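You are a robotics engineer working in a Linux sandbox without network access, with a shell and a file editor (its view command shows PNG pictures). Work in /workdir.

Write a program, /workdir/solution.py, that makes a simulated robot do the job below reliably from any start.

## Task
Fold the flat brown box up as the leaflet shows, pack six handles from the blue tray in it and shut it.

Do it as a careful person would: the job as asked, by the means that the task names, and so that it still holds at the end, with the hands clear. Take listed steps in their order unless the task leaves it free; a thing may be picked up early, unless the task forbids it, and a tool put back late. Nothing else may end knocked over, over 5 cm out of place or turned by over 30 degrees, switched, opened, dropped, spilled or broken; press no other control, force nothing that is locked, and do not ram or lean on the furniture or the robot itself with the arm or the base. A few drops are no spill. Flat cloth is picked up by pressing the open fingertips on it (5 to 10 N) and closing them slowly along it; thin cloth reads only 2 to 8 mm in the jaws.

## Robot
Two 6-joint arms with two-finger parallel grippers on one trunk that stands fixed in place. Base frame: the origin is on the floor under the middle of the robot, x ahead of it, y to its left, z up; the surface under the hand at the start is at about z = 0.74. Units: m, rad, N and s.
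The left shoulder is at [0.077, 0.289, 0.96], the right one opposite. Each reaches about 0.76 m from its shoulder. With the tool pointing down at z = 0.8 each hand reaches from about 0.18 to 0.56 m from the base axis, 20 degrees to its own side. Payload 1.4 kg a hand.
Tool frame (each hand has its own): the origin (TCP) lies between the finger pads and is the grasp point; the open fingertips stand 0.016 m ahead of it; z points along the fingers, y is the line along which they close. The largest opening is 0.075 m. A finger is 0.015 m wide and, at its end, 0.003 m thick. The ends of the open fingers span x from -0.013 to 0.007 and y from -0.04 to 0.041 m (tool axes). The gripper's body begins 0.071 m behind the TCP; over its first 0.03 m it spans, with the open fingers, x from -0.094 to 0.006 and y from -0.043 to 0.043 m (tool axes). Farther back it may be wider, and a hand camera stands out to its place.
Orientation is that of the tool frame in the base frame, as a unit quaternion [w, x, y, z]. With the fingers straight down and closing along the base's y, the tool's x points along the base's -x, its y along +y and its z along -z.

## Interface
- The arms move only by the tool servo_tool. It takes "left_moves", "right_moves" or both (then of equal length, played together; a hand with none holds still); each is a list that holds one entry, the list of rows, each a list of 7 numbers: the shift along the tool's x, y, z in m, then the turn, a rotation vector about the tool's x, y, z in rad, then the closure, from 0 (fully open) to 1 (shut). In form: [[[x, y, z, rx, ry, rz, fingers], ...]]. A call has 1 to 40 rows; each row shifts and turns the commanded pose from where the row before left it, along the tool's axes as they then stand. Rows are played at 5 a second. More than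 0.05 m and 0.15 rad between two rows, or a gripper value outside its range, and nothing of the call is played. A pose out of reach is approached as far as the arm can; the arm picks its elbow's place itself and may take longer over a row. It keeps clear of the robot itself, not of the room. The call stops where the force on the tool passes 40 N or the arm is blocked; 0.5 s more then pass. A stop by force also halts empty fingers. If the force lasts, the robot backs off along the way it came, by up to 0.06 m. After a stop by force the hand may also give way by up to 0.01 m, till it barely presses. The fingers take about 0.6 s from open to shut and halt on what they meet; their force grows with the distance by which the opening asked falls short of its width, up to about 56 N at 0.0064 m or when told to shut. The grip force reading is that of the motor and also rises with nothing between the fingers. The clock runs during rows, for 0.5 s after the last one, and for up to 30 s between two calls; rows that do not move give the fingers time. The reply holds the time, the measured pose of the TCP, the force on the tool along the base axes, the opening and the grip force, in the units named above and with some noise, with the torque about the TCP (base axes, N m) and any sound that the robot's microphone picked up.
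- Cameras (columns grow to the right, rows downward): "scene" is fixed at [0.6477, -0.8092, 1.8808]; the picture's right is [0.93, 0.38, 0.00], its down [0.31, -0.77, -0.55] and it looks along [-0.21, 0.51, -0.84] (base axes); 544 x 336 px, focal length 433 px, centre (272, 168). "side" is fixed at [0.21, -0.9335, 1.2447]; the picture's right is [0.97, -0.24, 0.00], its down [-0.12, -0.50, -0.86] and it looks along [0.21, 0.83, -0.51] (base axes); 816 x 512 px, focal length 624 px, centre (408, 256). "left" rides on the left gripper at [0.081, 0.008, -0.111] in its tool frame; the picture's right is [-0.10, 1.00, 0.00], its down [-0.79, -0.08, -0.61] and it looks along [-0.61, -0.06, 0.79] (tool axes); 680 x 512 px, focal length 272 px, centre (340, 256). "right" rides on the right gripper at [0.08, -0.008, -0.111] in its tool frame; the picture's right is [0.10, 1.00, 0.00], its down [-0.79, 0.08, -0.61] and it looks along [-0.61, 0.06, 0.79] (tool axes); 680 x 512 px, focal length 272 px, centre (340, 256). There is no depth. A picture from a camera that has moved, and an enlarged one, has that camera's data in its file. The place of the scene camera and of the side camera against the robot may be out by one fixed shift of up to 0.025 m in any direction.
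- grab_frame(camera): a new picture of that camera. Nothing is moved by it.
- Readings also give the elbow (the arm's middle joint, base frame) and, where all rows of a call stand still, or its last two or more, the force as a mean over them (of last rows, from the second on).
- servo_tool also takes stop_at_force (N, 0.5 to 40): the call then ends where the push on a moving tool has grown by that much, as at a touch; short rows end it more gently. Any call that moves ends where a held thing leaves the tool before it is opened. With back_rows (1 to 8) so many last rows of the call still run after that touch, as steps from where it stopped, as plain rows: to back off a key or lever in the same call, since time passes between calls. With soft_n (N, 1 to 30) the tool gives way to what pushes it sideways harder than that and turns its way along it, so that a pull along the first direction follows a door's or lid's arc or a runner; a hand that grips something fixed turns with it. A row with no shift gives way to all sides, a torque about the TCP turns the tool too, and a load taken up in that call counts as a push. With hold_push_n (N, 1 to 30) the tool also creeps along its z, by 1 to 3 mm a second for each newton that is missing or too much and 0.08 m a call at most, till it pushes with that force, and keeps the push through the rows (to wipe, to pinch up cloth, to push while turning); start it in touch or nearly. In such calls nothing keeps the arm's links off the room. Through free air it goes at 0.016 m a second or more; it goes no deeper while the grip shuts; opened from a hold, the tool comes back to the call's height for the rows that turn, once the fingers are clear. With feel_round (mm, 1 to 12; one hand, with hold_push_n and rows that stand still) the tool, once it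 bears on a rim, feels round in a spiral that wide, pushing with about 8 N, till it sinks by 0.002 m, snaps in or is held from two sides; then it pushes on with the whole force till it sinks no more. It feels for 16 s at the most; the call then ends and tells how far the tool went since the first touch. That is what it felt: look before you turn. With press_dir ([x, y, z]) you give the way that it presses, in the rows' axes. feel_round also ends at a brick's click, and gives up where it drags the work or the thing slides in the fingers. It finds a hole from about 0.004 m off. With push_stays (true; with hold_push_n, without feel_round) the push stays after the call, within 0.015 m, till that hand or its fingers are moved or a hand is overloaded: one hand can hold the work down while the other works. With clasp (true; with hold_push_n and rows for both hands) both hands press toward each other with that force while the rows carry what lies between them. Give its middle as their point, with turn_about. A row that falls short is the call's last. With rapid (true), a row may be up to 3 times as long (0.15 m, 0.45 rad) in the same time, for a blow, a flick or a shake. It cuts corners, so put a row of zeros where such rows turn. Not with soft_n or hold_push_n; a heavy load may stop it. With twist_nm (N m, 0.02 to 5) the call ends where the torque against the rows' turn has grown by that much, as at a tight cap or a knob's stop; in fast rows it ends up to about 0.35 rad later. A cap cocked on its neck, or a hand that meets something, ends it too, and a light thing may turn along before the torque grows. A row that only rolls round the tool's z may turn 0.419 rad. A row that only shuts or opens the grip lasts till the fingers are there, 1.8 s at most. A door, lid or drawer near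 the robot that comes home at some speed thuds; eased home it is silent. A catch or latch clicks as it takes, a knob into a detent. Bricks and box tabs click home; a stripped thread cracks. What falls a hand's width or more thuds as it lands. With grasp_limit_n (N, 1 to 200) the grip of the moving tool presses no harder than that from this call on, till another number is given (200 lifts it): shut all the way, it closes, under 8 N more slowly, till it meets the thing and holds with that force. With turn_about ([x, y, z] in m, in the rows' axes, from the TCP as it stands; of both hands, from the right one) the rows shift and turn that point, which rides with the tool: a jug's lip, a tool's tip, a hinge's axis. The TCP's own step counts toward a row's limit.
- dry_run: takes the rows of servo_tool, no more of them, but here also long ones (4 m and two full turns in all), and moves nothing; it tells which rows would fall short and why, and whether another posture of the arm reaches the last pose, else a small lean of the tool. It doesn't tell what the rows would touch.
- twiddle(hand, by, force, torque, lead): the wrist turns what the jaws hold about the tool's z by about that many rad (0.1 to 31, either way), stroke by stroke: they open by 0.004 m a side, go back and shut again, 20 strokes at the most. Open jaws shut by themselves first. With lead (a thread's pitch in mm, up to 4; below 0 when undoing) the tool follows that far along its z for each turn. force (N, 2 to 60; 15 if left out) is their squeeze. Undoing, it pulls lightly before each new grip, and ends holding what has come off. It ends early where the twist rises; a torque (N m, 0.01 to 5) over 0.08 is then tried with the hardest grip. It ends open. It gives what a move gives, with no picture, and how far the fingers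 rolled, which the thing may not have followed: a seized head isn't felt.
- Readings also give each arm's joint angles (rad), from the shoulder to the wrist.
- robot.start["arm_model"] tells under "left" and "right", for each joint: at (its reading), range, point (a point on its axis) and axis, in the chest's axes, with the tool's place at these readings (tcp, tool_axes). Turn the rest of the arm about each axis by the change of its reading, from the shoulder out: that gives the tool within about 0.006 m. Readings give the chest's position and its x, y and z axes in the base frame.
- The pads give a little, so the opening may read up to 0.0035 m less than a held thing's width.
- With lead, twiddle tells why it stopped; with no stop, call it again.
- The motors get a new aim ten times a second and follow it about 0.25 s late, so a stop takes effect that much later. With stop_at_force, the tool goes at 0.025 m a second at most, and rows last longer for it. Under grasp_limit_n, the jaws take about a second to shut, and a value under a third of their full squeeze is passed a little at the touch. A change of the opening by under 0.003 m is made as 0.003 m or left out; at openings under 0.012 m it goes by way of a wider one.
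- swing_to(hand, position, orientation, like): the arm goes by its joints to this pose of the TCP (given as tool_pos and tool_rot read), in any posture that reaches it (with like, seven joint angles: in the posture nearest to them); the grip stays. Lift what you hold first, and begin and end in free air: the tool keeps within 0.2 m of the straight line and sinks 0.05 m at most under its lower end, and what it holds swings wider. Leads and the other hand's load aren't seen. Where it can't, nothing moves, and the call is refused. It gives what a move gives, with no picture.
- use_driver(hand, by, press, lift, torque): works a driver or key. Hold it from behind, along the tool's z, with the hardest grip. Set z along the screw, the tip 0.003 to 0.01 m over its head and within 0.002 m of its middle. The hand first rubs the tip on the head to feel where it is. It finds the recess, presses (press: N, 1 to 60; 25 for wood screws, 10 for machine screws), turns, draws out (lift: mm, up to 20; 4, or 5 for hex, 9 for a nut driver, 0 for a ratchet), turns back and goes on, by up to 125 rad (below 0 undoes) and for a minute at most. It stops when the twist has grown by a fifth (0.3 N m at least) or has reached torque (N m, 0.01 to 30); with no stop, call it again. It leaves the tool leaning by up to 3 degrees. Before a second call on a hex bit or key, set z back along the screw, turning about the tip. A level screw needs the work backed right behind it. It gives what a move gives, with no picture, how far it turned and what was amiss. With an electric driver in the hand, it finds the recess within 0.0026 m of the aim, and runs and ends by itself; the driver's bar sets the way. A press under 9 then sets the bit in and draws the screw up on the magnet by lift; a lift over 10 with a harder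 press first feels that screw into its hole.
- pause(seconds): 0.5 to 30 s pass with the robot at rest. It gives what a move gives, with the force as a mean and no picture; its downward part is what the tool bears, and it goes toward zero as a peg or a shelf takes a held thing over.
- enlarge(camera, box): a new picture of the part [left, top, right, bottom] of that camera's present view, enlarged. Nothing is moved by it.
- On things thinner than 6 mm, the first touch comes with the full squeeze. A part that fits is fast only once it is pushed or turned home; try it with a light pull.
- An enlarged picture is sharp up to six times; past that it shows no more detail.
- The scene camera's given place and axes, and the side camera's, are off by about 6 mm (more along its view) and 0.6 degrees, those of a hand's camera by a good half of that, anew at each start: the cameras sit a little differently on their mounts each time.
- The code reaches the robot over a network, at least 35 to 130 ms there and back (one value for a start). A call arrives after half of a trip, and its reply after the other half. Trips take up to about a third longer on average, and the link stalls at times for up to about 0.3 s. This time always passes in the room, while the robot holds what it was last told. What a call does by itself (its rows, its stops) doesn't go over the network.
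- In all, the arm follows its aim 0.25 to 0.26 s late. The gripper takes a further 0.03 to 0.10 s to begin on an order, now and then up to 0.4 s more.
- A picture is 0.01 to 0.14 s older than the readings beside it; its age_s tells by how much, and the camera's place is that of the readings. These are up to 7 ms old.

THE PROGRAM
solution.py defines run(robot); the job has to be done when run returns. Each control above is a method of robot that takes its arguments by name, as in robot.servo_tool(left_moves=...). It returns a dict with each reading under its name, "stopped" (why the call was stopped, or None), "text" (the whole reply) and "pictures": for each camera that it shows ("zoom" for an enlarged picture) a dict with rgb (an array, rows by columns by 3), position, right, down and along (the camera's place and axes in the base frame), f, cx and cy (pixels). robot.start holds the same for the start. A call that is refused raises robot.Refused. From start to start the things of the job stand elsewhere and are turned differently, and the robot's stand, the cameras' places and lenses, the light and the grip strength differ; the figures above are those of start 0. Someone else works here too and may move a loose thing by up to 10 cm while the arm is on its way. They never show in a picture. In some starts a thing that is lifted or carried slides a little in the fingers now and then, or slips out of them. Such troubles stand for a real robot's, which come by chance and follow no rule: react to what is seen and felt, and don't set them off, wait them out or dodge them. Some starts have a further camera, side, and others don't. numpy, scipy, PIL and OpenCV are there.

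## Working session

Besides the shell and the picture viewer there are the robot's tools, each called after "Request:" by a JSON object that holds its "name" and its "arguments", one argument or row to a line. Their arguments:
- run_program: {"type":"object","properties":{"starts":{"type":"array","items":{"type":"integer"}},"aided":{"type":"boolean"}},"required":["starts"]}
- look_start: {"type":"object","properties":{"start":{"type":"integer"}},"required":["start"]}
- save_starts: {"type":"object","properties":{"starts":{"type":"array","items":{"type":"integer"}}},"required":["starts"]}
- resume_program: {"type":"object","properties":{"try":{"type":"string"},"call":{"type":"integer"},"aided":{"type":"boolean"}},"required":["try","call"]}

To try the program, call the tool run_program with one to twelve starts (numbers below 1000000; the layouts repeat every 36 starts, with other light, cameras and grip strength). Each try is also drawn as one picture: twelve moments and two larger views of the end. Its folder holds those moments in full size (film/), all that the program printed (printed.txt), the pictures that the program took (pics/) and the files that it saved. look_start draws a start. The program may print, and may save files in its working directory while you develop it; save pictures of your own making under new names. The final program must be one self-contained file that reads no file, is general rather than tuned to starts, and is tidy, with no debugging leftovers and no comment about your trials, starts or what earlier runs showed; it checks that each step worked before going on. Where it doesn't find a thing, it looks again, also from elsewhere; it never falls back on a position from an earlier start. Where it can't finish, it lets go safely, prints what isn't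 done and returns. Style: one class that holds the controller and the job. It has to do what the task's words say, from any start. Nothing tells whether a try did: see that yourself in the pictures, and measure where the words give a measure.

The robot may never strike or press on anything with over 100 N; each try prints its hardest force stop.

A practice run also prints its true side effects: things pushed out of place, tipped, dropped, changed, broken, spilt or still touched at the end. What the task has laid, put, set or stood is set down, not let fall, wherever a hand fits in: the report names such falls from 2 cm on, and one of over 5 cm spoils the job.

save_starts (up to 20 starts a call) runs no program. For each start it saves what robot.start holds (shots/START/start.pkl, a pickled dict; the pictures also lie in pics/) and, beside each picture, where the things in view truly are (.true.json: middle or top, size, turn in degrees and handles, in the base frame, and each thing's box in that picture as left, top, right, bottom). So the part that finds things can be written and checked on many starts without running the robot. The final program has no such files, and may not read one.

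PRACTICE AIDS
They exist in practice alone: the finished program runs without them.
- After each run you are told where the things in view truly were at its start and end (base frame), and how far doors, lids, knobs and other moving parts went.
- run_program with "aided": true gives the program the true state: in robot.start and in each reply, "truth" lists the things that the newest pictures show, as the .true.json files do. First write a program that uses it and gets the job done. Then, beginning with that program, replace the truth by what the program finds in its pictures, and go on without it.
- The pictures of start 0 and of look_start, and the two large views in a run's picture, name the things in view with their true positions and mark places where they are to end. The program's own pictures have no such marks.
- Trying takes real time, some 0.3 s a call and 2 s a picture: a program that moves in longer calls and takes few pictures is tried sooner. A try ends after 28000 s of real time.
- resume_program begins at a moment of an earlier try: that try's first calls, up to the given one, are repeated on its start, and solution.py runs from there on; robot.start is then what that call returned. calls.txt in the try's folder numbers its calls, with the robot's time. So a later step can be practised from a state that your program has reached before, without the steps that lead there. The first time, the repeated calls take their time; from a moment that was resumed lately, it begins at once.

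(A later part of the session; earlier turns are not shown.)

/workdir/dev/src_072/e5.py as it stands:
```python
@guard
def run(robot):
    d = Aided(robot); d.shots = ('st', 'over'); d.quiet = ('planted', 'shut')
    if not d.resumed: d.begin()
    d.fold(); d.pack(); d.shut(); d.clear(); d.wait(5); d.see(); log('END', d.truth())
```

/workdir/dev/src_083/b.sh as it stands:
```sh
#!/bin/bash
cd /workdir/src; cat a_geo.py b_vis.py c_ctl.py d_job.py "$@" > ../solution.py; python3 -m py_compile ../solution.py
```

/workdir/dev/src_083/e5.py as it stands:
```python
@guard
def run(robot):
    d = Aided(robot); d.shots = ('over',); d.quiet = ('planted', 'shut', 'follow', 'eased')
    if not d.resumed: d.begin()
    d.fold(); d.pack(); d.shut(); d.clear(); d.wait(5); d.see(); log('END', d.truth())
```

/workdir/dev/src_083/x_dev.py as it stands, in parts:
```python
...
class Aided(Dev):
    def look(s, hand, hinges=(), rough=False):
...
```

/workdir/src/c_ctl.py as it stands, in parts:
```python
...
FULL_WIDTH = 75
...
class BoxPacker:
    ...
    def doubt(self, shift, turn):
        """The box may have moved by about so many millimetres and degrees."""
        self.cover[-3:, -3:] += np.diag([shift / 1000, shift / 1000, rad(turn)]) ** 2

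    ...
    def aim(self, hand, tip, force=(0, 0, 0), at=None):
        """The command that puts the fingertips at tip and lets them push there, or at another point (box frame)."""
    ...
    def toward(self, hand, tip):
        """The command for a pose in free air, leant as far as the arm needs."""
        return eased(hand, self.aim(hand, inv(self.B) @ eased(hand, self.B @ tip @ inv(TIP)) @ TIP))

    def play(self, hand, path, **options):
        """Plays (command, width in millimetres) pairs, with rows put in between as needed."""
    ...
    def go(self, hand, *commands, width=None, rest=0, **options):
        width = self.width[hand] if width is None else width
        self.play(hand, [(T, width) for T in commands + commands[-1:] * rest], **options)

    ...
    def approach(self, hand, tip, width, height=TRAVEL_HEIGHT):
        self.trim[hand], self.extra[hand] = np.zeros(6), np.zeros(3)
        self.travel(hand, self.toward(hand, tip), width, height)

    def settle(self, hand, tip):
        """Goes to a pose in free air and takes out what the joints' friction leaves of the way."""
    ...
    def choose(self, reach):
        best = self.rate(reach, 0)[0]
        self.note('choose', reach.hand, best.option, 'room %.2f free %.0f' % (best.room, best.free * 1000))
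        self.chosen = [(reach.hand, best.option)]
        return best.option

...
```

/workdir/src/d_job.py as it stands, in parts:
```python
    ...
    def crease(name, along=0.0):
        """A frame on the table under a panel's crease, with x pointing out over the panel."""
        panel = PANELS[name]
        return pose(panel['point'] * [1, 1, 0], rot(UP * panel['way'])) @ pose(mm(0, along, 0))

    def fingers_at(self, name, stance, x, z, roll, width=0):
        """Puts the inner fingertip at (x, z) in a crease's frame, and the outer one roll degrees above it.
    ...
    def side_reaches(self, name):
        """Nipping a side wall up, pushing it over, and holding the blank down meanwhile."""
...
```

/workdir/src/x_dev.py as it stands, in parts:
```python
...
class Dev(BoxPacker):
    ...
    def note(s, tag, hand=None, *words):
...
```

```bash
cd /workdir; cat src/c_ctl.py
```

```text
# ---------------------------------------------------------------- the controller and the job

ERRORS = {'left': slice(0, 9), 'right': slice(9, 18)}
PARK = {'left': pose([0.27, 0.27, 0.96], axes(-UP, [-1, 0, 0])), 'right': pose([0.27, -0.33, 0.96], axes(-UP, [-1, 0, 0]))}
LOCAL_SPREAD = np.r_[[0.0008] * 3, [rad(0.35)] * 3]
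TRAVEL_HEIGHT, THINGS_TOP = TABLE + 0.11, TABLE + 0.032
MAP_STEP = 0.005
MAP = np.stack(np.meshgrid(np.arange(0.15, 0.8, MAP_STEP), np.arange(-0.7, 0.4, MAP_STEP), TABLE, indexing='ij'), -1)[:, :, 0]
# Where the box is best within the arms' reach (x, y, turn): for the work on its walls, on its lid and on its near wing.
WALL_STATION, LID_STATION, WING_STATION = A([0.39, -0.185, rad(4)]), A([0.41, -0.11, rad(-26)]), A([0.44, -0.14, rad(-12)])
FULL_WIDTH = 75
# How far across itself an edge is sought in each round of a fit (pixels), and from where the whole box is seen.
CLOSE, ROUGH = (14, 8, 5, 3, 3), (44, 30, 20, 12, 8, 5, 3, 3)
VANTAGES = (('right', (-125, -40, 225), 0, 25), ('left', (-60, 170, 205), -60, 25))
CALIBRATION = {'right': (((0, 0, 130), -UP, [-1, 0, 0]), ((0, -30, 100), [0.3, 0, -1], [0, -1, 0]), ((0, -30, 100), [0, 0.3, -1], [-0.3, 1, 0])),
               'left': (((0, 110, 110), [0, -0.4, -1], [-1, 0, 0]), ((0, 130, 100), [0, -0.5, -1], [-0.3, 1, 0]))}
EARS = ['far front ear', 'far back ear', 'near back ear', 'near front ear']
LID = ['back', 'lid', 'flap']
FRONT = ['front', 'rim', 'inner', 'far front ear', 'near front ear']
LOCKED = dict(front=89.5, rim=82, inner=98)
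# Where a tab may be pinched (on the flat blank, mm), a way along its crease, and how far the fingers may lean from that way.
PINCHES = {'flap': ([(0, -284)], (1, 0), (90, 78, 102, 66, 114))}
for _side, _k in (('far', 1), ('near', -1)):
    PINCHES[_side + ' wing'] = ([(_k * 107, -231), (_k * 107, -200)], (0, 1), (0, 15, 30, 45, 60, 75))
    for _end, _j in (('front', 1), ('back', -1)):
        PINCHES['%s %s ear' % (_side, _end)] = ([(_k * 108.5, _j * 111)], (-_k, 0), (0, 12, -12, 24, 36))
# Rolling the inner wall over: the inner fingertip's x and z, the roll, the outer one's x, and the push inward and down.
ROLL_OVER = ((-15, 73, -36, 18, 5, 3), (-22, 69, -36, 18, 4.5, 4), (-26, 63, -35, 16, 4, 5.5), (-29, 56, -33, 12, 3.5, 6.5),
             (-31, 48, -29, 8, 3, 8), (-31, 40, -22, 5, 3, 8.5))
SQUEEZE = ((-31, 32, -15, 4, 8.5), (-30, 25, -8, 3, 8), (-28, 18, -2, 2, 7), (-24, 12, 0, 2, 5))
# Sliding down under the lid to its crease: the back wall's and the lid's angle, the way gone, the roll and the push.
SLIDE_UNDER = ((7, 7, 20, -42, 1), (10, 14, 32, -46, 1), (12, 24, 48, -52, 1), (14, 35, 62, -58, 1), (16, 45, 74, -62, 1),
               (16, 52, 86, -62, 1), (15, 55, 104, -62, 1), (14, 56, 123, -62, 1.6), (13, 56, 140, -62, 2), (14, 52, 154, -62, 2.5))
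# Standing the back wall up: the fingertips' x, z and roll, and their push inward and up.
STAND_UP = ((47, 34, -60, 3, 1.5), (40, 38, -58, 4, 1.5), (31, 40, -54, 4.5, 1), (21, 40, -50, 5, 0.5), (11, 39, -46, 5, 0),
            (1, 38, -42, 5, 0), (1, 38, -42, 5, 0))
# Spreading the fingers behind the lid: the upper fingertip's x and z, the roll and the opening.
SPREADING = ((2, 56, -50, 24), (-7, 70, -56, 40), (-17, 86, -61, 56))
# Lowering the lid: its angle, and the push ahead and down.
LOWERING = ((30, 2, 1.2), (41, 1.3, 1.8), (51, 0.8, 2.2), (59, 0.6, 2.6), (66, 0.5, 2.8), (66, 0.3, 3))
SLOTS = [(u, v) for u in (37, -37) for v in (-40, 36, -2)]

# The ways in which a hand may do a step: for each option its tip poses and its cost. The hand has to clear these points
# of card in its first poses (in all, if checked is None), and pushes with about this force in the loaded ones.
Reach = collections.namedtuple('Reach', 'hand options poses cost card checked force loaded margin',
                               defaults=(np.zeros((0, 3)), None, (0, 0, 0), slice(0), 0.008))
Choice = collections.namedtuple('Choice', 'worth option balls room free share')


class Unfinished(Exception):
    """A step that could not be done."""


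class Lost(Exception):
    """The box is not where or how it was thought to be, or a hand met something."""


class BoxPacker:
    """Moves the arms, keeps track of the box and does the job step by step."""

    def __init__(self, robot):
        self.robot, self.reading = robot, robot.start
        self.command = {hand: self.measured(hand) for hand in HANDS}
        self.width = {hand: FULL_WIDTH for hand in HANDS}
        self.trim = {hand: np.zeros(6) for hand in HANDS}
        self.local = {hand: np.zeros(6) for hand in HANDS}
        self.angles = {name: 0.0 for name in HINGES}
        self.extra = {hand: np.zeros(3) for hand in HANDS}
        self.mount, self.wood, self.grasp = {}, {}, {}
        self.clicks, self.adrift, self.calibrated = 0, set(), set()
        self.empty, self.askew, self.loose = SLOTS, [], []
        self.holder, self.chosen, self.shunned = 'left', [], collections.Counter()
        self.free = self.table_edge = None
        self.start_estimate(A([0.43, -0.18, 0]), [0.05, 0.07, 0.25])

    # ------------------------------------------------------------ what is known

    def start_estimate(self, place, spread):
        """Sets up the estimate: each arm's errors, which nearly cancel at the work, and the box's place."""
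        self.state, self.cover = np.r_[np.zeros(18), place], np.diag(np.r_[np.zeros(18), spread] ** 2)
        work = pose([place[0], place[1], TABLE + 0.02], axes(-UP, [-1, 0, 0]))
        for hand, part in ERRORS.items():
            site = work if hand == 'right' else pose([0, 0.15, 0]) @ work
            self.state[part][:6] = JOINT_OFFSET
            spread = np.diag(np.r_[JOINT_SPREAD, [0.004 if hand == 'right' else 0.012] * 3])
            spread[6:, :6] = -posture(hand, site)['J'][:3] * JOINT_SPREAD
            self.state[part][6:] = -posture(hand, site)['J'][:3] @ JOINT_OFFSET
            self.cover[part, part] = spread @ spread.T

    @property
    def B(self):
        return place_pose(self.state[-3:])

    def doubt(self, shift, turn):
        """The box may have moved by about so many millimetres and degrees."""
        self.cover[-3:, -3:] += np.diag([shift / 1000, shift / 1000, rad(turn)]) ** 2

    def read(self, reply):
        self.reading = reply
        self.clicks += reply['text'].count('click')

    def measured(self, hand):
        w, x, y, z = self.reading[hand + '_tool_rot']
        return pose(self.reading[hand + '_tool_pos'], Rotation.from_quat([x, y, z, w]).as_matrix())

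    def gap(self, hand):
        return self.reading[hand + '_finger_gap'] * 1000

    def tool(self, hand):
        return nudged(true_tool(hand, self.measured(hand), self.state[ERRORS[hand]]), self.local[hand])

    def tip(self, hand):
        """The pose of the point between the fingertips, in the box frame."""
        return inv(self.B) @ self.tool(hand) @ TIP

    # ------------------------------------------------------------ moving

    def aim(self, hand, tip, force=(0, 0, 0), at=None):
        """The command that puts the fingertips at tip and lets them push there, or at another point (box frame)."""
        B, errors = self.B, self.state[ERRORS[hand]]
        T = pose(-errors[6:]) @ nudged(B @ tip @ inv(TIP), -self.local[hand]) @ inv(FINGER_SET)
        arm, force = posture(hand, T), B[:3, :3] @ force
        lever = move(B, tip[:3, 3] if at is None else at) - (B @ tip @ inv(TIP))[:3, 3]
        q = arm['q'] - errors[:6] - sag(T, arm['J']) + self.trim[hand] + give(arm, force, lever)[0]
        return eased(hand, forward(hand, q), LEAST_SLACK / 2, 0.01)

    def toward(self, hand, tip):
        """The command for a pose in free air, leant as far as the arm needs."""
        return eased(hand, self.aim(hand, inv(self.B) @ eased(hand, self.B @ tip @ inv(TIP)) @ TIP))

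    def play(self, hand, path, **options):
        """Plays (command, width in millimetres) pairs, with rows put in between as needed."""
        steps, last = [], self.command[hand]
        for target, width in path:
            step = difference(target, last)
            count = int(max(norm(step[:3]) / 0.04, norm(step[3:]) / 0.14)) + 1
            steps += [(nudged(last, step * k / count), width) for k in range(1, count + 1)]
            last, self.width[hand] = target, width
        while steps:
            poses = [self.command[hand]] + [T for T, _ in steps[:40]]
            rows = [[*map(float, difference(inv(a) @ b, np.eye(4))), float(np.clip(1 - width / FULL_WIDTH, 0, 1))]
                    for a, b, (_, width) in zip(poses, poses[1:], steps)]
            self.read(self.robot.servo_tool(**{hand + '_moves': [rows]}, **options))
            stopped, short = self.reading['stopped'], re.search(r'\(row (\d+):.*short by ([\d.]+) m and ([\d.]+) rad', self.reading['text'])
            if stopped:
                self.command[hand] = self.measured(hand)
                if 'force' in stopped or 'blocked' in stopped:
                    raise Lost(stopped)
                row = re.search(r'row (\d+)', stopped)
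                return self.play(hand, steps[max(int(row[1]) - 1, 1) if row else 40:], **options)
            if not short:
                self.command[hand], steps = poses[-1], steps[40:]
                continue
            row, shift, turn = int(short[1]), float(short[2]), float(short[3])
            back = difference(poses[row - 1], poses[row])
            self.command[hand] = nudged(poses[row], back * min(1, max(shift / (norm(back[:3]) + 1e-6), turn / (norm(back[3:]) + 0.05))))
            self.adrift.add(hand)
            if shift > 0.008 or turn > 0.06:
                raise Lost('out of reach')
            return self.play(hand, steps[row:], **options)

    def go(self, hand, *commands, width=None, rest=0, **options):
        width = self.width[hand] if width is None else width
        self.play(hand, [(T, width) for T in commands + commands[-1:] * rest], **options)

    def grip(self, hand, width, **options):
        self.go(hand, self.command[hand], width=width, **options)

    def wait(self, seconds):
        self.read(self.robot.pause(seconds=seconds))

    def glide(self, hand, target):
        """Commands that slow down on the way to the target."""
        return [nudged(self.command[hand], difference(target, self.command[hand]) * share) for share in (0.45, 0.72, 0.88, 0.96, 1)]

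    def travel(self, hand, target, width=None, height=TRAVEL_HEIGHT):
        """Goes through free air to a command: up, across by the joints, and down."""
        lag = difference(self.measured(hand), self.command[hand])
        if norm(lag[3:]) > rad(1.5) or norm(lag[:3]) > 0.02:
            self.command[hand] = self.measured(hand)
        other, ways = HANDS[hand == 'left'], []
        card = self.card_balls(self.card())
        others = A([arm_balls(other, T) for T in (self.measured(other), self.command[other])])
        for rise in (0, 0.04, 0.08, 0.13):
            lifted = lambda T: eased(hand, raised(T, max(0.0, height + rise - T[2, 3]) * 1000))
            q0, q1 = posture(hand, lifted(self.command[hand]))['q'], posture(hand, lifted(target))['q']
            count = int(max(abs(q1 - q0).max() / 0.11, norm(target[:3, 3] - self.command[hand][:3, 3]) / 0.04)) + 1
            across = [lifted(forward(hand, q0 + (q1 - q0) * k / count)) for k in range(count + 1)]
            balls = A([arm_balls(hand, T) for T in across])
            ways.append((min(0.012, clearance(balls, card), arm_clearance(balls, others), body_clearance(balls)) - rise / 100, across))
            if ways[-1][0] > 0.01:
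                break
        free, across = max(ways, key=lambda way: way[0])
        if free < 0.004:
            self.note('tight', None, hand, round(free * 1000))
        self.go(hand, *across, target, width=width, rest=1)
        if hand in self.adrift:
            self.reset_command(hand, target)

    def reset_command(self, hand, target):
        """After a row has fallen short, the command is not known exactly; a swing in free air sets it anew."""
        try:
            orientation = np.roll(Rotation.from_matrix(target[:3, :3]).as_quat(), 1)
            self.read(self.robot.swing_to(hand=hand, position=target[:3, 3].tolist(), orientation=orientation.tolist()))
            self.adrift.discard(hand)
        except self.robot.Refused:
            pass

    def approach(self, hand, tip, width, height=TRAVEL_HEIGHT):
        self.trim[hand], self.extra[hand] = np.zeros(6), np.zeros(3)
        self.travel(hand, self.toward(hand, tip), width, height)

    def settle(self, hand, tip):
        """Goes to a pose in free air and takes out what the joints' friction leaves of the way."""
        self.go(hand, *self.glide(hand, self.aim(hand, tip)))
        for _ in range(2):
            miss = difference(tip, self.tip(hand))
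            if norm(miss[:2]) < 0.0012 and abs(miss[2]) < 0.003 and norm(miss[3:]) < rad(0.6):
                break
            wanted = posture(hand, self.aim(hand, tip))['q'] - self.trim[hand]
            self.trim[hand] += np.clip(0.7 * (wanted - posture(hand, self.measured(hand))['q']), -0.05, 0.05)
            self.go(hand, self.aim(hand, tip), rest=1)

    def follow(self, hand, tip, at, width, force, limit=4, through=None, **options):
        """One step against springy card: pushes at a point, and learns how much more force the next step needs."""
        self.play(hand, [(self.aim(hand, tip, force + self.extra[hand], at if through is None else through), width)] * 2, **options)
        T = self.B @ tip @ inv(TIP)
        J = posture(hand, T)['J']
        J = self.B[:3, :3].T @ (J[:3] + cross(J[3:].T, move(self.B, at) - T[:3, 3]).T)
        miss = at - move(self.tip(hand) @ inv(tip), at)
        self.note('follow', hand, np.round(force + self.extra[hand], 1), np.round(miss * 1000))
        extra = 0.8 * self.extra[hand] + 0.6 * np.linalg.solve(J / STIFFNESS @ J.T, miss)
        self.extra[hand] = extra * min(1, limit / norm(extra))
        return miss

    def lift_off(self, hand, height):
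        """Takes a pressing hand straight up from where it really is."""
        tip = self.tip(hand)
        self.go(hand, self.aim(hand, raised(tip, 6)), self.toward(hand, raised(tip, height)), rest=1)

    def park(self, hand):
        if norm(difference(self.command[hand], PARK[hand])) > 0.01:
            self.travel(hand, PARK[hand], FULL_WIDTH)

    # ------------------------------------------------------------ planning

    def card(self, without=(), **angles):
        """Points on the card as it is folded now, or with some hinges at other angles (box frame)."""
        panels = panel_poses(np.eye(4), dict(self.angles, **angles))
        return np.vstack([move(panels[name], PANEL_POINTS[name]) for name in NAMES if name not in without or name == 'base'])

    def card_balls(self, card):
        """Balls at those points of card that stand above the table."""
        return np.c_[move(self.B, card), np.full(len(card), CARD / 2)][card[:, 2] > 0.012]

    def room_on_table(self, balls):
        """How far an arm stays, but for its fingers, from the table and the things that stand on it."""
        balls = balls[..., 7:, :].reshape(-1, 4)
        beside = map_coordinates(self.free, (balls[:, :2] - MAP[0, 0, :2]).T / MAP_STEP, order=1, mode='nearest')
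        things = np.hypot(np.maximum(beside, 0), np.maximum(balls[:, 2] - THINGS_TOP, 0))
        return float((np.minimum(things, balls[:, 2] - TABLE) - balls[:, 3]).min())

    def room(self, hand, tips):
        """The least room to its joints' limits that an arm has along a row of tip poses (base frame)."""
        errors = self.state[ERRORS[hand]]
        return joint_angles(hand, pose(-errors[6:]) @ tips @ inv(TIP), errors[:6])[1].min(-1)

    def rate(self, reach, within):
        """The options that are worth nearly as much as the best, by the room they leave to joint limits and card."""
        hand, card, rated, choices = reach.hand, self.card_balls(reach.card), [], []
        force = self.B[:3, :3] @ reach.force
        for option in reach.options:
            tips = A(reach.poses(option))
            room = self.room(hand, self.B @ tips)
            rated.append((min(room, 0.25) + min(room - 0.08, 0) * 5 - reach.cost(option)
                          - 0.12 * self.shunned[hand, option], option, tips, room))
        for worth, option, tips, room in sorted(rated, key=lambda entry: -entry[0]):
            if choices and worth < max(choice.worth for choice in choices) - within:
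                break
            tools = self.B @ tips @ inv(TIP)
            commands = [self.aim(hand, tip) for tip in tips] + [self.aim(hand, tip, reach.force) for tip in tips[reach.loaded]]
            real, balls = (A([arm_balls(hand, T) for T in poses]) for poses in (tools, commands))
            free = min(clearance(real[:reach.checked], card) - reach.margin,
                       min(body_clearance(balls[:len(tips)]), self.room_on_table(real)) - 0.008)
            share = min([1] + [give(posture(hand, T), force, [0, 0, -0.016])[1] for T in tools[reach.loaded]])
            choices.append(Choice(worth + min(free, 0) * 25 + min(free + 0.005, 0) * 50 + share - 1, option, balls, room, free, share))
        return sorted(choices, key=lambda choice: -choice.worth)

    def choose(self, reach):
        best = self.rate(reach, 0)[0]
        self.note('choose', reach.hand, best.option, 'room %.2f free %.0f' % (best.room, best.free * 1000))
        self.chosen = [(reach.hand, best.option)]
        return best.option

    def choose_both(self, first, second, cost=lambda one, two: 0):
        """The best options for two hands that work together and have to keep clear of each other."""
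        pairs = [(one.worth + two.worth - cost(one.option, two.option), one, two)
                 for one, two in itertools.product(self.rate(first, 0.4), self.rate(second, 0.4))]
        best = (-np.inf,)
        for worth, one, two in sorted(pairs, key=lambda pair: -pair[0]):
            if worth > best[0]:
                free = arm_clearance(one.balls, two.balls)
                best = max(best, (worth + min(free - 0.025, 0) * 10 + min(free - 0.01, 0) * 20, one, two, free), key=lambda pair: pair[0])
        self.best = best
        for reach, choice in zip((first, second), best[1:]):
            self.note('choose', reach.hand, choice.option, 'room %.2f free %.0f apart %.0f share %.2f' % (choice.room, choice.free * 1000, best[3] * 1000, choice.share))
        self.chosen = [(first.hand, best[1].option), (second.hand, best[2].option)]
        return best[1].option, best[2].option

    def arrange(self, station, bearing=(), swept=(), reaches=(), slack=0.025):
        """Brings the box as near to a station as the table and the things on it allow, unless it is about there.

        The points in bearing will be pressed on, those in swept must be free for a finger (mm), and the arms need room for the reaches.
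        """
        def spread(points, places):
            turned = (points[:, 0] + 1j * points[:, 1]) * np.exp(1j * places[:, 2:]) + places[:, :1] + 1j * places[:, 1:2]
            return np.stack([turned.real, turned.imag])

        def gaps(points, places):
            cells = (spread(points, places) - MAP[0, 0, :2, None, None]) / MAP_STEP
            return map_coordinates(self.free, cells, order=1).min(1, initial=1)

        def distance(places):
            boxes = A([place_pose(place) for place in places])[:, None, None]
            rooms = [self.room(reach.hand, boxes @ [reach.poses(option) for option in reach.options]).max(1) for reach in reaches]
            strain = sum(np.maximum(0.22 - room, 0) for room in rooms)
            return norm((places - station) * [1, 1, 0.3], axis=1) + abs(places[:, 2] - station[2]) * 0.1 + 0.6 * strain

        def better_place():
            turns = rad(np.arange(-30, 21, 2)) if self.standing_sides() else here[:, 2]
            places = A(list(itertools.product(np.arange(0.34, 0.53, 0.01), np.arange(-0.32, -0.05, 0.01), turns)))
            places = places[(borne(places) > 0.004) & (gaps(np.vstack([outline, swept]), places) > 0.013)]
            for share in (0.15, 0.3, 0.5, 0.75):
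                places = places[gaps(outline, here + (places - here) * share) > min(0.01, gaps(outline, here)[0] - 0.003)]
            fine = borne(here)[0] > 0 and gaps(swept, here)[0] > 0.008
            if len(places):
                distances = distance(places)
                if not fine or distances.min() + slack < distance(here)[0]:
                    return places[distances.argmin()]

        here, card = self.state[None, -3:].copy(), self.card()[::2]
        outline, swept = card[card[:, 2] < 0.04, :2], A(swept).reshape(-1, 2) / 1000
        borne = lambda places: spread(A([(-35, 70), (-25, -80), *bearing]) / 1000, places)[0].min(1) - self.table_edge
        if len(swept) or better_place() is not None:
            self.survey()
            place = better_place()
            if place is not None:
                self.note('arrange', None, np.round(here[0] * [1000, 1000, 57.3]), np.round(place * [1000, 1000, 57.3]))
                self.carry(place)

    def note(self, *words):
        pass

    # ------------------------------------------------------------ looking

    def picture(self, hand):
        view, gap = colours(self.robot.grab_frame(camera=hand)['pictures'][hand]), self.gap(hand) / 1000
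        if hand not in self.mount:
            self.mount[hand] = fit_mount(view, inv(self.measured(hand)) @ camera_pose(view), gap)
            self.wood[hand] = wood_colour(view)
        return dict(prepare(view, self.wood[hand], self.mount[hand], gap), hand=hand, tool=self.measured(hand))

    def cameras(self, views, state=None):
        """The cameras' poses for a state that begins with the tool's passing error in each view."""
        state = np.r_[np.zeros(6 * len(views)), self.state] if state is None else state
        return [nudged(true_tool(view['hand'], view['tool'], state[-21:][ERRORS[view['hand']]]), state[6 * k:6 * k + 6])
                @ self.mount[view['hand']] for k, view in enumerate(views)]

    def fit(self, views, place, angles, hinges, reaches):
        """Fits the box to pictures from a guess, and tells how well the outcome explains them."""
        state = np.r_[np.zeros(6 * len(views)), self.state[:-3], place]
        cover, jump = np.diag(np.r_[np.tile(LOCAL_SPREAD, len(views)) ** 2, np.zeros(21)]), place - self.state[-3:]
        cover[-21:, -21:] = self.cover
        cover[-3:, -3:] += np.diag(jump ** 2 + norm(jump[:2]) ** 2 * A([0.3, 0.3, 10]))
        parents = [parent for name in hinges for parent in PANELS[name]['chain']]
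        free = {name: 8 if name in hinges else 3 if name in parents else 0.5 + (angles[name] > 5) for name in HINGES}
        found = fit_box(views, lambda x: self.cameras(views, x), state, cover, angles, free, reaches)
        shots, box = list(zip(views, self.cameras(views, found['state']))), (place_pose(found['state'][-3:]), found['angles'])
        return dict(found, hinges=hinges, shots=shots, score=sum(area_score(*shot, *box) + edge_score(*shot, *box, None, 2) for shot in shots))

    def interpret(self, views, start, hinges, reaches):
        """The state of the box that explains the pictures best, near this place and with any angles of these hinges."""
        best, score = self.fit(views, start, self.angles, hinges, reaches), lambda found: found['score']
        for _ in range(3):
            shots, place = best['shots'], best['state'][-3:]
            angles = scan_hinges(shots, place_pose(place), best['angles'], hinges)
            guesses = [(start, angles)] * (angles != best['angles'])
            if best['share'] < 0.85:
                near = [place + A(step) * [0.007, 0.007, rad(3)] for step in itertools.product((0, -1, 1, -2, 2), repeat=3)]
                near.sort(key=lambda tried: 300 * norm((tried - place) * [1, 1, 0.1])
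                          - sum(area_score(*shot, place_pose(tried), angles) for shot in shots))
                guesses += [(tried, known) for tried in near[:3] for known in [self.angles] + [angles] * bool(hinges)]
            other = max([best] + [self.fit(views, *guess, hinges, reaches) for guess in guesses], key=score)
            if score(other) < score(best) + 2:
                break
            best = other
        return best

    def accept(self, views, found):
        """Takes over a fit, if enough of the box's edges are where it puts them."""
        self.note('seen', None, views, found['hinges'], found)
        if found['share'] < 0.5 or found['good'] < 25:
            raise Lost('the box is not seen as expected')
        self.local.update({view['hand']: found['state'][6 * k:6 * k + 6] for k, view in enumerate(views)})
        self.state, self.cover, self.angles = found['state'][-21:], found['cover'][-21:, -21:], found['angles']

    def look(self, hand, hinges=(), reaches=CLOSE):
        """Corrects the box's place and its hinges' angles by a picture from where the hand is."""
        views, before = [self.picture(hand)], self.state[-3:].copy()
        self.accept(views, self.interpret(views, before, hinges, reaches))
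        if norm((self.state[-3:] - before) * [1, 1, 0.15]) > 0.03 and reaches == CLOSE:
            raise Lost('the box has moved')

    def view_from(self, hand, point, heading, pitch):
        """A picture with the fingertips at a point (box frame, mm), leaning toward a heading."""
        self.park(HANDS[hand == 'left'])
        self.approach(hand, pose(mm(*point), rot(UP * rad(heading)) @ rot([0, -rad(pitch), 0]) @ axes(-UP, [-1, 0, 0])), FULL_WIDTH)
        return self.picture(hand)

    def search(self, views, hinges):
        """The best fit from where the box was last and from wherever else the pictures show much card."""
        last = self.state[-3:]
        fits = [self.interpret(views, last, hinges, ROUGH)]
        if fits[0]['share'] < 0.8 or fits[0]['good'] < 100:
            places = scan_places(list(zip(views, self.cameras(views))), self.card(), last[2])
            fits += [self.interpret(views, place, hinges, ROUGH) for place in places]
        return max(fits, key=lambda found: found['score'] - norm((found['state'][-3:] - last) * [60, 60, 15]))

    def inspect(self, hinges):
        """Looks for the box from high above, and from elsewhere if it is not found; both hands look once their errors are known."""
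        for shift in ((0, 0, 0), (20, -90, 0), (50, 80, 0)):
            views = [self.view_from(hand, np.add(point, shift), *lean) for hand, point, *lean in VANTAGES
                     if hand == 'right' or hand in self.calibrated]
            self.doubt(6, 3)
            try:
                return self.accept(views, self.search(views, hinges))
            except Lost:
                hinges = [name for name in HINGES if name in hinges or self.angles[name] > 5]
        raise Unfinished('the box is not found')

    def overlook(self, hand, x, y, pitch):
        """A picture from high above, and the camera's pose."""
        self.travel(hand, eased(hand, pose([x, y, TABLE + 0.22], rot([0, -rad(pitch), 0]) @ axes(-UP, [-1, 0, 0]))), FULL_WIDTH)
        view = self.picture(hand)
        return view, self.cameras([view])[0]

    def survey(self):
        """Maps how far each spot of the table is from the things that stand on it, and finds the table's near edge."""
        seen = {key: np.zeros(MAP.shape[:2], bool) for key in ('brown', 'blue', 'wood')}
        base = move(self.B, mm(*itertools.product((-60, -30, 0, 30, 60), (-50, -25, 0, 25), (3,))))
        self.park('left')
        for hand, x, y, pitch in (('right', 0.42, -0.38, 22), ('right', 0.32, -0.22, 0), ('right', 0.42, -0.2, 22), ('left', 0.40, 0.08, 12)):
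            view, C = self.overlook(hand, x, y, pitch)
            card = pixels(view, C, base)
            card = sample(view['warmth'], card)[sample(view['brown'], card, 0) > 0]
            view['wood'] = view['warmth'] > (0.85 * np.median(card) if len(card) > 5 else np.inf)
            for key in seen:
                seen[key] |= sample(view[key], pixels(view, C, MAP), 0) > 0
        self.park('left')
        xs, ys = MAP[:, 0, 0], MAP[0, :, 1]
        if self.table_edge is None:
            self.table_edge = min(xs[np.argmax(seen['wood'][:, (ys > -0.45) & (ys < 0.05)].mean(1) > 0.7)], self.state[-3] - 0.12)
        free = cv2.morphologyEx(seen['brown'].astype(np.uint8), cv2.MORPH_CLOSE, np.ones((3, 3))) | (MAP[..., 0] < self.table_edge + 0.03)
        within = (abs(move(inv(self.B), MAP)[..., :2]) < mm(100, 90)).all(2)
        free = ((free | within) & ~seen['blue']).astype(np.uint8)
        self.free = (cv2.distanceTransform(free, cv2.DIST_L2, 5) - cv2.distanceTransform(1 - free, cv2.DIST_L2, 5)) * MAP_STEP
        self.note('survey', None, round(self.table_edge, 3))

    def calibrate(self, hand, *views):
        """Looks at the blank from several sides, which tells an arm's errors."""
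        self.park(HANDS[hand == 'left'])
        for point, z, x in views:
            self.approach(hand, pose(mm(*point), axes(z, x)), FULL_WIDTH)
            self.look(hand, reaches=ROUGH)
        self.calibrated.add(hand)
```

```bash
cd /workdir; cat src/x_dev.py; cat src/e5.py; cat dev/ed.py; cat dev/t.sh
```

```text
import os, pickle, builtins, time, traceback
np.set_printoptions(precision=4, suppress=True, linewidth=200)
_log = open('log.txt', 'w')
def log(*a): builtins.print(*a, file=_log, flush=True)
TN = {'front wall':'front','wall top':'rim','inner wall':'inner','back wall':'back','lid':'lid','lid flap':'flap','left side':'far side','right side':'near side','left front ear':'far front ear','right front ear':'near front ear','left back ear':'far back ear','right back ear':'near back ear','left lid wing':'far wing','right lid wing':'near wing'}
NT = {v: k for k, v in TN.items()}
short = lambda k: ''.join(w[0] for w in k.split()) if ' ' in k else k
class Spy:
    def __init__(s, robot): s.r = robot; s.start = robot.start; s.Refused = robot.Refused; s.things = {}; s.handles = []; s.fresh = set(); s.n = 0; s.take(robot.start)
    def take(s, r):
        for t in r.get('truth') or []: s.things[t['name'].replace('flat brown box', 'B').strip()] = t
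        fresh = {t['name'].replace('flat brown box', 'B').strip() for t in r.get('truth') or []}
        if 'B lid' in fresh and 'B back wall' not in fresh and 'B' in s.things and s.things['B']['tilt'] < 2:
            p = move(inv(place_pose(s.place())), s.things['B lid']['pivot'])
            s.things['B back wall'] = dict(now=round(float(deg(np.arctan2(p[2] - 0.0012, -p[1] - 0.0765))), 1))
        if fresh: s.fresh = fresh
        if r.get('truth'): s.handles = [t for t in r['truth'] if t['name'] == 'handle']
        odd = [l for l in r.get('text','').split('\n') if not l.startswith(('left_','right_','clock','chest')) and 'joints allow' not in l and 'stops so far' not in l and l.strip()]
        if odd and 'left_tool_pos' in r and s.n: log('   NOTE', s.n, ' | '.join(odd)[:170])
        return r
    def __getattr__(s, name):
        def call(**kw):
            r = getattr(s.r, name)(**kw); s.n += 1
            return s.take(r)
        return call
    def angles(s): return {n: s.things.get('B '+k, {}).get('now', 0.) for k, n in TN.items()}
    def place(s): b = s.things['B']; return A([b['centre'][0], b['centre'][1], rad(b['yaw'] % 360 - 180)])
def ck_time(p):
    n = re.search(r'ck_(\d+)', p).group(1)
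    return [float(l.split()[1]) for l in open(os.path.dirname(p) + '/calls.txt') if l.split()[0] == n][0]
class Dev(BoxPacker):
    shots = (); quiet = (); cam = 'scene'; size = 0.35; dump = True
    def __init__(s, robot):
        spy = Spy(robot); resumed = spy.start.get('clock', 1) > 0
        if 'left_tool_pos' not in spy.start: spy.start = spy.pause(seconds=0.5)
        super().__init__(spy); s.cams = {}; s.shown = {}; s.resumed = resumed; s.t0 = time.time()
        if resumed:
            path = min(open('/workdir/dev/resume.txt').read().split(), key=lambda p: abs(ck_time(p) - spy.start['clock'])); d = pickle.load(open(path, 'rb')); spy.things = d.pop('things') | spy.things; spy.n += d.pop('n')
            for k, v in d.items(): setattr(s, k, v)
            if 'wood' not in d:
                import glob; s.calibrated = set(HANDS)
                for p in sorted(glob.glob(os.path.dirname(path) + '/look_*.pkl'))[:5]:
                    e = pickle.load(open(p, 'rb')); s.wood.setdefault(e['hand'], wood_colour(colours(dict(rgb=cv2.imdecode(e['png'], 1)))))
    KEEP = 'wood calibrated empty askew loose clicks holder command width trim local angles mount state cover grasp extra free table_edge'.split()
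    def save(s):
        pickle.dump({k: getattr(s, k) for k in s.KEEP if hasattr(s, k)} | dict(things=s.robot.things, n=s.robot.n), open('ck_%d.pkl' % s.robot.n, 'wb'))
        log('-- ck', s.robot.n, 'real %.0f' % (time.time() - s.t0))
    def see(s, P=(0, 0, 20), size=None, cam=None):
        size, cam = size or s.size, cam or s.cam
        if cam not in s.cams: s.cams[cam] = s.robot.start.get('pictures', {}).get(cam) or s.robot.grab_frame(camera=cam)['pictures'][cam]
        c = s.cams[cam]; P = move(s.B, A(P) / 1000); u, v = pixels(c, camera_pose(c), P); w = size * c['f'] / ((P - c['position']) @ c['along']) / 2
        H, W = c['rgb'].shape[:2]; hh = w * H / W; u = np.clip(u, w, W - w); v = np.clip(v, hh, H - hh)
        s.robot.enlarge(camera=cam, box=[int(b) for b in (u - w, v - hh, u + w, v + hh)])
    def note(s, tag, hand=None, *words):
        if tag == 'save': return s.save()
        if tag == 'seen': return s.seen(*words)
        if tag == 'survey': cv2.imwrite("map_%d.png" % s.robot.n, np.uint8(np.clip(128 + s.free[::-1, ::-1] * 3000, 0, 255) * (s.free[::-1, ::-1] > 0)))
        if tag in s.quiet: return
        if tag == 'choose' or hand not in HANDS: return log('  ', tag, hand or '', *words)
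        if tag in s.shots: s.see(s.tip(hand)[:3, 3] * 1000)
        T = s.tip(hand); w = s.gap(hand); e = T[:3, 1] * w / 2; p = T[:3, 3] * 1000; r = lambda v: ' '.join('%.0f' % a for a in v)
        F = s.B[:3, :3].T @ A(s.reading[hand + '_wrist_force'])
        log('%-7s' % tag, hand[0], '#%d' % s.robot.n, *words, '[%s|%s]' % (r(p - e), r(p + e)) if w > 1 else '[%s]' % r(p), 'F', r(F), 'gap %.1f g %.0f' % (w, s.reading[hand + '_grasp_force']) if w > 1 else '',
            s.truth() if tag in s.shots or tag == 'off' else '')
    def truth(s):
        if 'B' not in s.robot.things: return ''
        p = s.robot.place(); now = s.robot.angles(); old, s.shown = s.shown, {k: v if abs(v - s.shown.get(k, 0)) > 1.5 else s.shown.get(k, 0) for k, v in now.items()}
        return 'box %.0f %.0f %.0f t%.0f ' % (p[0] * 1000, p[1] * 1000, deg(p[2]), s.robot.things['B']['tilt']) + ' '.join('%s=%.0f' % (short(k), v) for k, v in now.items() if abs(v - old.get(k, 0)) > 1.5)
    def seen(s, views, hinges, f):
        T = s.robot.angles() if 'B' in s.robot.things else None; a = f['angles']; moved = (f['state'][-3:] - s.state[-3:]) * [1000, 1000, 57.3]
        if s.dump: pickle.dump(dict(kind='seen', views=[dict({k: v[k] for k in 'position right down along f cx cy hand tool'.split()}, png=cv2.imencode('.png', v['rgb'])[1], gap=v['gap']) for v in views], hinges=hinges,
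                    mount=s.mount, wood=s.wood, state=s.state, cover=s.cover, angles=s.angles, things=s.robot.things, fresh=s.robot.fresh, handles=s.robot.handles, result={k: f[k] for k in 'state angles share good'.split()}), open('see_%04d.pkl' % s.robot.n, 'wb'))
        e = (f['state'][-3:] - s.robot.place()) * [1000, 1000, 57.3] if T else np.zeros(3); old, s.err = getattr(s, 'err', e), e
        wrong = ['%s %.0f(%.0f)' % (short(k), a[k], T[k]) for k in HINGES if T and 'B ' + NT[k] in s.robot.fresh and abs(a[k] - T[k]) > 7 and k not in ('rim', 'inner')]
        if wrong or f['share'] < 0.6 or f['good'] < 45 or norm(moved[:2]) > 12 or norm((e - old)[:2]) > 5 or abs(e[2]) > 2.5 or len(views) > 1:
            log('   seen #%d' % s.robot.n, views[-1]['hand'][0], 'sh %.2f good %.0f' % (f['share'], f['good']), 'moved %.0f %.0f %.0f' % tuple(moved), 'err %.0f %.0f %.1f' % tuple(e), *wrong, '|', *['%s %.0f' % (short(k), a[k]) for k in hinges])
    def picture(s, hand): return dict(super().picture(hand), gap=s.gap(hand) / 1000)
def guard(f):
    def run(robot):
        try: f(robot)
        except Unfinished as e: log('UNFINISHED', e)
        except Exception: log(traceback.format_exc())
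    return run
@guard
def run(robot):
    d = Dev(robot); d.quiet = ('planted', 'shut', 'follow', 'eased')
    try:
        if not d.resumed: d.begin(); d.save()
        d.fold(); d.pack(); d.shut()
    finally:
        d.clear(); d.wait(3); d.see(); log('END', d.truth())
def sub(path, old, new, n=1):
    path='/workdir/src/'+{'a':'a_geo.py','b':'b_vis.py','c':'c_ctl.py','d':'d_job.py','x':'x_dev.py'}.get(path,path)
    s=open(path).read(); assert s.count(old)==n,(path,old,s.count(old)); open(path,'w').write(s.replace(old,new))
def between(path, start, end, new):
    path='/workdir/src/'+{'a':'a_geo.py','b':'b_vis.py','c':'c_ctl.py','d':'d_job.py','x':'x_dev.py'}.get(path,path)
    s=open(path).read(); assert s.count(start)==1,(start,s.count(start)); i=s.index(start); j=s.index(end,i+1) if end else len(s); open(path,'w').write(s[:i]+new+s[j:])
#!/bin/bash
# t.sh run start [from-call] : the log without the routine lines
f=$(ls -d /workdir/runs/$1*_start$2 | tail -1)/log.txt
awk -v n=${3:-0} '{ if (match($0, /#[0-9]+/)) c=substr($0,RSTART+1,RLENGTH-1)+0; if (c>=n) print }' $f | grep -v -E "^-- ck|survey|^st |^pinned|^hold|^pinch|^over|^took|^put|plan |${4:-choose}" | sed -E 's/np.float64//g; s/out of reach, approached as far as the arm can: row [0-9]+//; s/; the commanded pose.*//; s/\[[-0-9 |]+\] F [-0-9]+ [-0-9]+ [-0-9]+ (gap [0-9.]+ g [0-9]+)? ?//' | cut -c1-${W:-150}
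```

```bash
cd /workdir; for r in 101 102 103; do for f in runs/${r}_*/log.txt; do echo $f; cat $f | cut -c1-200; done; done; for s in 2 3 14 4 6 1 10 19 0 8 9 12; do echo "== $s"; grep -E "nipped|choose right \((0|25|-25), " runs/096_start$s/log.txt | head -14 | sed -E 's/\[[-0-9 |]+\] F [-0-9]+ [-0-9]+ [-0-9]+ (gap [0-9.]+ g [0-9]+)? ?//' | cut -c1-100 | grep -B1 nipped | grep -v "^--"; done
```

```text
runs/101_start4/log.txt
   choose right (0, 1, 0) room 0.38 free 47
hover   r #94 [67 0 11|141 0 9] F 0 1 -0 gap 74.6 g 0 
st      r #97 far side [64 -0 -3|138 -0 -6] F 3 0 18 gap 74.3 g 0 box 388 -190 5 t0 ns=82
st      r #99 far side [65 -1 -3|132 -1 -6] F 5 1 18 gap 67.1 g 16 box 388 -190 5 t0 
st      r #101 5 [64 0 -3|131 0 2] F 3 -0 19 gap 66.6 g 15 box 388 -190 5 t0 fs=11
st      r #103 12 [67 1 -3|127 1 10] F 0 0 17 gap 61.4 g 9 box 388 -190 5 t0 fs=21
st      r #105 19 [67 0 -2|124 1 17] F 4 2 12 gap 60.5 g 5 box 388 -190 5 t0 fs=30
st      r #107 25 [67 1 -2|120 1 23] F 4 2 10 gap 59.0 g 0 box 388 -190 5 t0 fs=10
st      r #109 29 [66 1 -1|118 1 26] F 5 -0 9 gap 59.0 g 0 box 388 -190 5 t0 
off     r #112 nipped [15 -1 47|88 -1 63] F 1 0 -1 gap 74.8 g 0 box 387 -190 5 t0 
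runs/102_start4/log.txt
   choose right (0, 1, 0) room 0.38 free 47
hover   r #94 [67 0 12|142 0 9] F 1 1 -1 gap 74.6 g 0 
st      r #97 far side [65 -0 -2|139 -0 -6] F 4 1 18 gap 74.3 g 0 box 388 -190 5 t0 ns=82
st      r #99 far side [64 -1 -2|131 -1 -5] F 1 -1 19 gap 67.0 g 15 box 388 -190 5 t0 
st      r #101 [63 1 -1|110 1 22] F 2 -1 10 gap 52.6 g 0 box 389 -190 5 t0 
off     r #104 nipped [14 -0 48|87 -0 63] F 2 0 0 gap 75.0 g 0 box 388 -190 5 t0 
runs/103_start10/log.txt
   choose right (0, 1, 0) room 0.49 free 47
hover   r #92 [67 -0 11|142 -1 9] F -1 1 1 gap 75.0 g 0 
st      r #95 far side [65 -2 -0|140 -2 -4] F 2 1 19 gap 74.7 g 0 box 363 -240 4 t0 ns=81
st      r #97 far side [65 -3 -0|132 -3 -3] F 3 0 20 gap 66.7 g 15 box 363 -240 4 t0 
st      r #99 [65 -1 0|110 -1 24] F 1 -1 12 gap 50.9 g 0 box 364 -240 4 t0 fs=6
off     r #102 nipped [14 0 46|87 1 61] F 0 -0 -0 gap 74.9 g 0 box 363 -240 4 t0 
== 2
   choose right (0, 1, 0) room 0.27 free 47
off     r #33 nipped box 497 -175 -12 t0 ns=14
   choose right (0, 1, 0) room 0.37 free 47
off     r #92 nipped box 391 -193 4 t0 fs=14
== 3
   choose right (0, 1, 0) room 0.39 free 47
off     r #32 nipped box 417 -295 0 t0 ns=15
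   choose right (0, 1, 0) room 0.48 free 47
off     r #88 nipped box 394 -258 4 t0 fs=14
== 14
   choose right (25, 1, -10) room 0.19 free 54
off     r #33 nipped box 506 -102 -3 t0 ns=15
   choose right (0, 1, 0) room 0.39 free 47
off     r #89 nipped box 422 -187 5 t0 fs=8
   choose right (0, 1, 0) room 0.36 free 47
off     r #97 nipped box 421 -187 5 t0 fs=18
== 4
   choose right (0, 1, 0) room 0.51 free 38
off     r #33 nipped box 367 -62 -18 t0 ns=14
   choose right (0, 1, 0) room 0.39 free 47
off     r #90 nipped box 388 -190 5 t0 
   choose right (0, 1, 0) room 0.38 free 47
off     r #99 nipped box 387 -190 5 t0 
   choose right (0, 1, 0) room 0.38 free 47
off     r #108 nipped box 388 -190 5 t0 
   choose right (0, 1, 0) room 0.38 free 47
off     r #117 nipped box 385 -191 5 t0 fs=14
== 6
   choose right (0, 1, 0) room 0.34 free 47
off     r #40 nipped box 474 -174 19 t0 ns=14
   choose right (0, 1, 0) room 0.37 free 47
off     r #97 nipped box 390 -194 4 t0 fs=3
   choose right (0, 1, 0) room 0.37 free 47
off     r #105 nipped box 388 -195 4 t0 fs=9
   choose right (0, 1, 0) room 0.37 free 47
off     r #113 nipped box 387 -195 4 t0 fs=16
== 1
   choose right (0, 1, -10) room 0.24 free 54
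off     r #32 nipped box 518 -174 -9 t0 ns=13
   choose right (0, 1, 0) room 0.36 free 47
off     r #89 nipped box 395 -191 4 t0 fs=12
== 10
   choose right (0, 1, 0) room 0.47 free 47
off     r #33 nipped box 405 -232 -9 t0 ns=15
   choose right (0, 1, 0) room 0.50 free 47
off     r #88 nipped box 363 -240 4 t0 
   choose right (0, 1, 0) room 0.49 free 47
off     r #97 nipped box 363 -240 4 t0 fs=6
   choose right (0, 1, 0) room 0.49 free 47
off     r #105 nipped box 362 -241 4 t0 fs=16
== 19
   choose right (0, 1, 0) room 0.37 free 47
off     r #33 nipped box 409 -237 22 t0 ns=14
   choose right (0, 1, 0) room 0.37 free 47
off     r #90 nipped box 392 -190 4 t0 fs=10
== 0
   choose right (0, 1, 0) room 0.56 free 39
off     r #34 nipped box 384 -231 1 t0 ns=14
   choose right (0, 1, 0) room 0.45 free 47
off     r #68 nipped box 387 -231 2 t0 
   choose right (0, 1, 0) room 0.42 free 47
off     r #98 nipped box 371 -203 5 t0 fs=8
   choose right (0, 1, 0) room 0.41 free 47
off     r #107 nipped box 370 -203 5 t0 fs=18
== 8
   choose right (0, 1, 0) room 0.47 free 47
off     r #33 nipped box 440 -203 -14 t0 ns=14
   choose right (0, 1, 0) room 0.37 free 47
off     r #94 nipped box 387 -200 4 t0 fs=8
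   choose right (0, 1, 0) room 0.36 free 47
off     r #102 nipped box 386 -200 4 t0 fs=14
== 9
   choose right (0, 1, 0) room 0.43 free 47
off     r #33 nipped box 410 -143 -23 t0 ns=14
   choose right (0, 1, 0) room 0.36 free 47
off     r #93 nipped box 392 -186 4 t0 fs=15
== 12
   choose right (0, 1, 0) room 0.42 free 47
off     r #32 nipped box 393 -96 4 t0 ns=14
   choose right (0, 1, 0) room 0.36 free 47
off     r #88 nipped box 390 -192 4 t0 fs=9
   choose right (0, 1, 0) room 0.35 free 47
off     r #96 nipped box 387 -193 4 t0 
   choose right (0, 1, 0) room 0.35 free 47
off     r #105 nipped box 386 -193 4 t0 fs=19
```

```bash
cd /workdir; grep -n "STIFFNESS\|FRICTION" src/a_geo.py | head; cat > src/e16.py <<'EOF'
class X(Dev):
    def nip_side(self, name, reach):
        def press(width, roll, force=19.5, share=0):
            tip, at, _ = self.fingers_at(name, stance, -20, 2.8, roll, width)
            return self.aim('right', tip, self.crease(name)[:3, :3] @ [-force / 14, 0, -force], at + (tip[:3, 3] - at) * share)
        stance, hover = self.choose(reach), lambda z: self.fingers_at(name, stance, -20, z, -2.2, FULL_WIDTH)[0]
        self.approach('right', hover(40), FULL_WIDTH)
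        self.look('right')
        self.settle('right', hover(12)); self.note('hover', 'right')
        self.go('right', *[self.aim('right', hover(z)) for z in (9, 6, 3, 0, -3, -5)], *[press(FULL_WIDTH, -2.2, force, 0.8) for force in (7, 13, 19.5)], rest=1)
        self.note('st', 'right', name)
        self.go('right', press(68, -2.2, 19.5, 0.8), width=56, rest=1, grasp_limit_n=17)
        self.note('st', 'right', name)
        self.go('right', *[press(68 - roll / 5, roll) for roll in (-2, 0, 2, 4.5, 8, 12, 16, 20, 25, 29)]); self.note('st', 'right')
        self.play('right', [(press(70, roll, force), 70) for roll, force in ((26, 17), (14, 12), (6, 6))])
        aslant = self.fingers_at(name, stance, -75, 50, 12, FULL_WIDTH)[0]
        self.go('right', *[self.toward('right', tip) for tip in (hover(20), hover(40), aslant)], width=FULL_WIDTH, rest=1)
        self.doubt(3, 1.5)
        self.look('right', [name])
        self.note('off', 'right', 'nipped')
@guard
def run(robot):
    d = X(robot); d.shots = ('st',); d.size = 0.2; d.cam = 'scene'
    d.nip_side('far side', d.side_reaches('far side')[0])
EOF
bash src/b.sh x_dev.py e16.py; ls runs/096_start{6,0,12,8,14}/ck_*.pkl | grep -E "ck_[0-9]{2}\.pkl" | tr '\n' ' '
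```

```text
91:STIFFNESS = A([80, 80, 80, 10, 10, 10.0])
212:    lead = arm['J'].T @ np.r_[force, cross(lever, force)] / STIFFNESS
runs/096_start0/ck_14.pkl runs/096_start0/ck_24.pkl runs/096_start0/ck_34.pkl runs/096_start0/ck_60.pkl runs/096_start0/ck_68.pkl runs/096_start0/ck_98.pkl runs/096_start12/ck_14.pkl runs/096_start12/ck_24.pkl runs/096_start12/ck_32.pkl runs/096_start12/ck_58.pkl runs/096_start12/ck_88.pkl runs/096_start12/ck_96.pkl runs/096_start14/ck_14.pkl runs/096_start14/ck_24.pkl runs/096_start14/ck_33.pkl runs/096_start14/ck_58.pkl runs/096_start14/ck_89.pkl runs/096_start14/ck_97.pkl runs/096_start6/ck_17.pkl runs/096_start6/ck_22.pkl runs/096_start6/ck_32.pkl runs/096_start6/ck_40.pkl runs/096_start6/ck_67.pkl runs/096_start6/ck_97.pkl runs/096_start8/ck_14.pkl runs/096_start8/ck_24.pkl runs/096_start8/ck_33.pkl runs/096_start8/ck_61.pkl runs/096_start8/ck_94.pkl 
```

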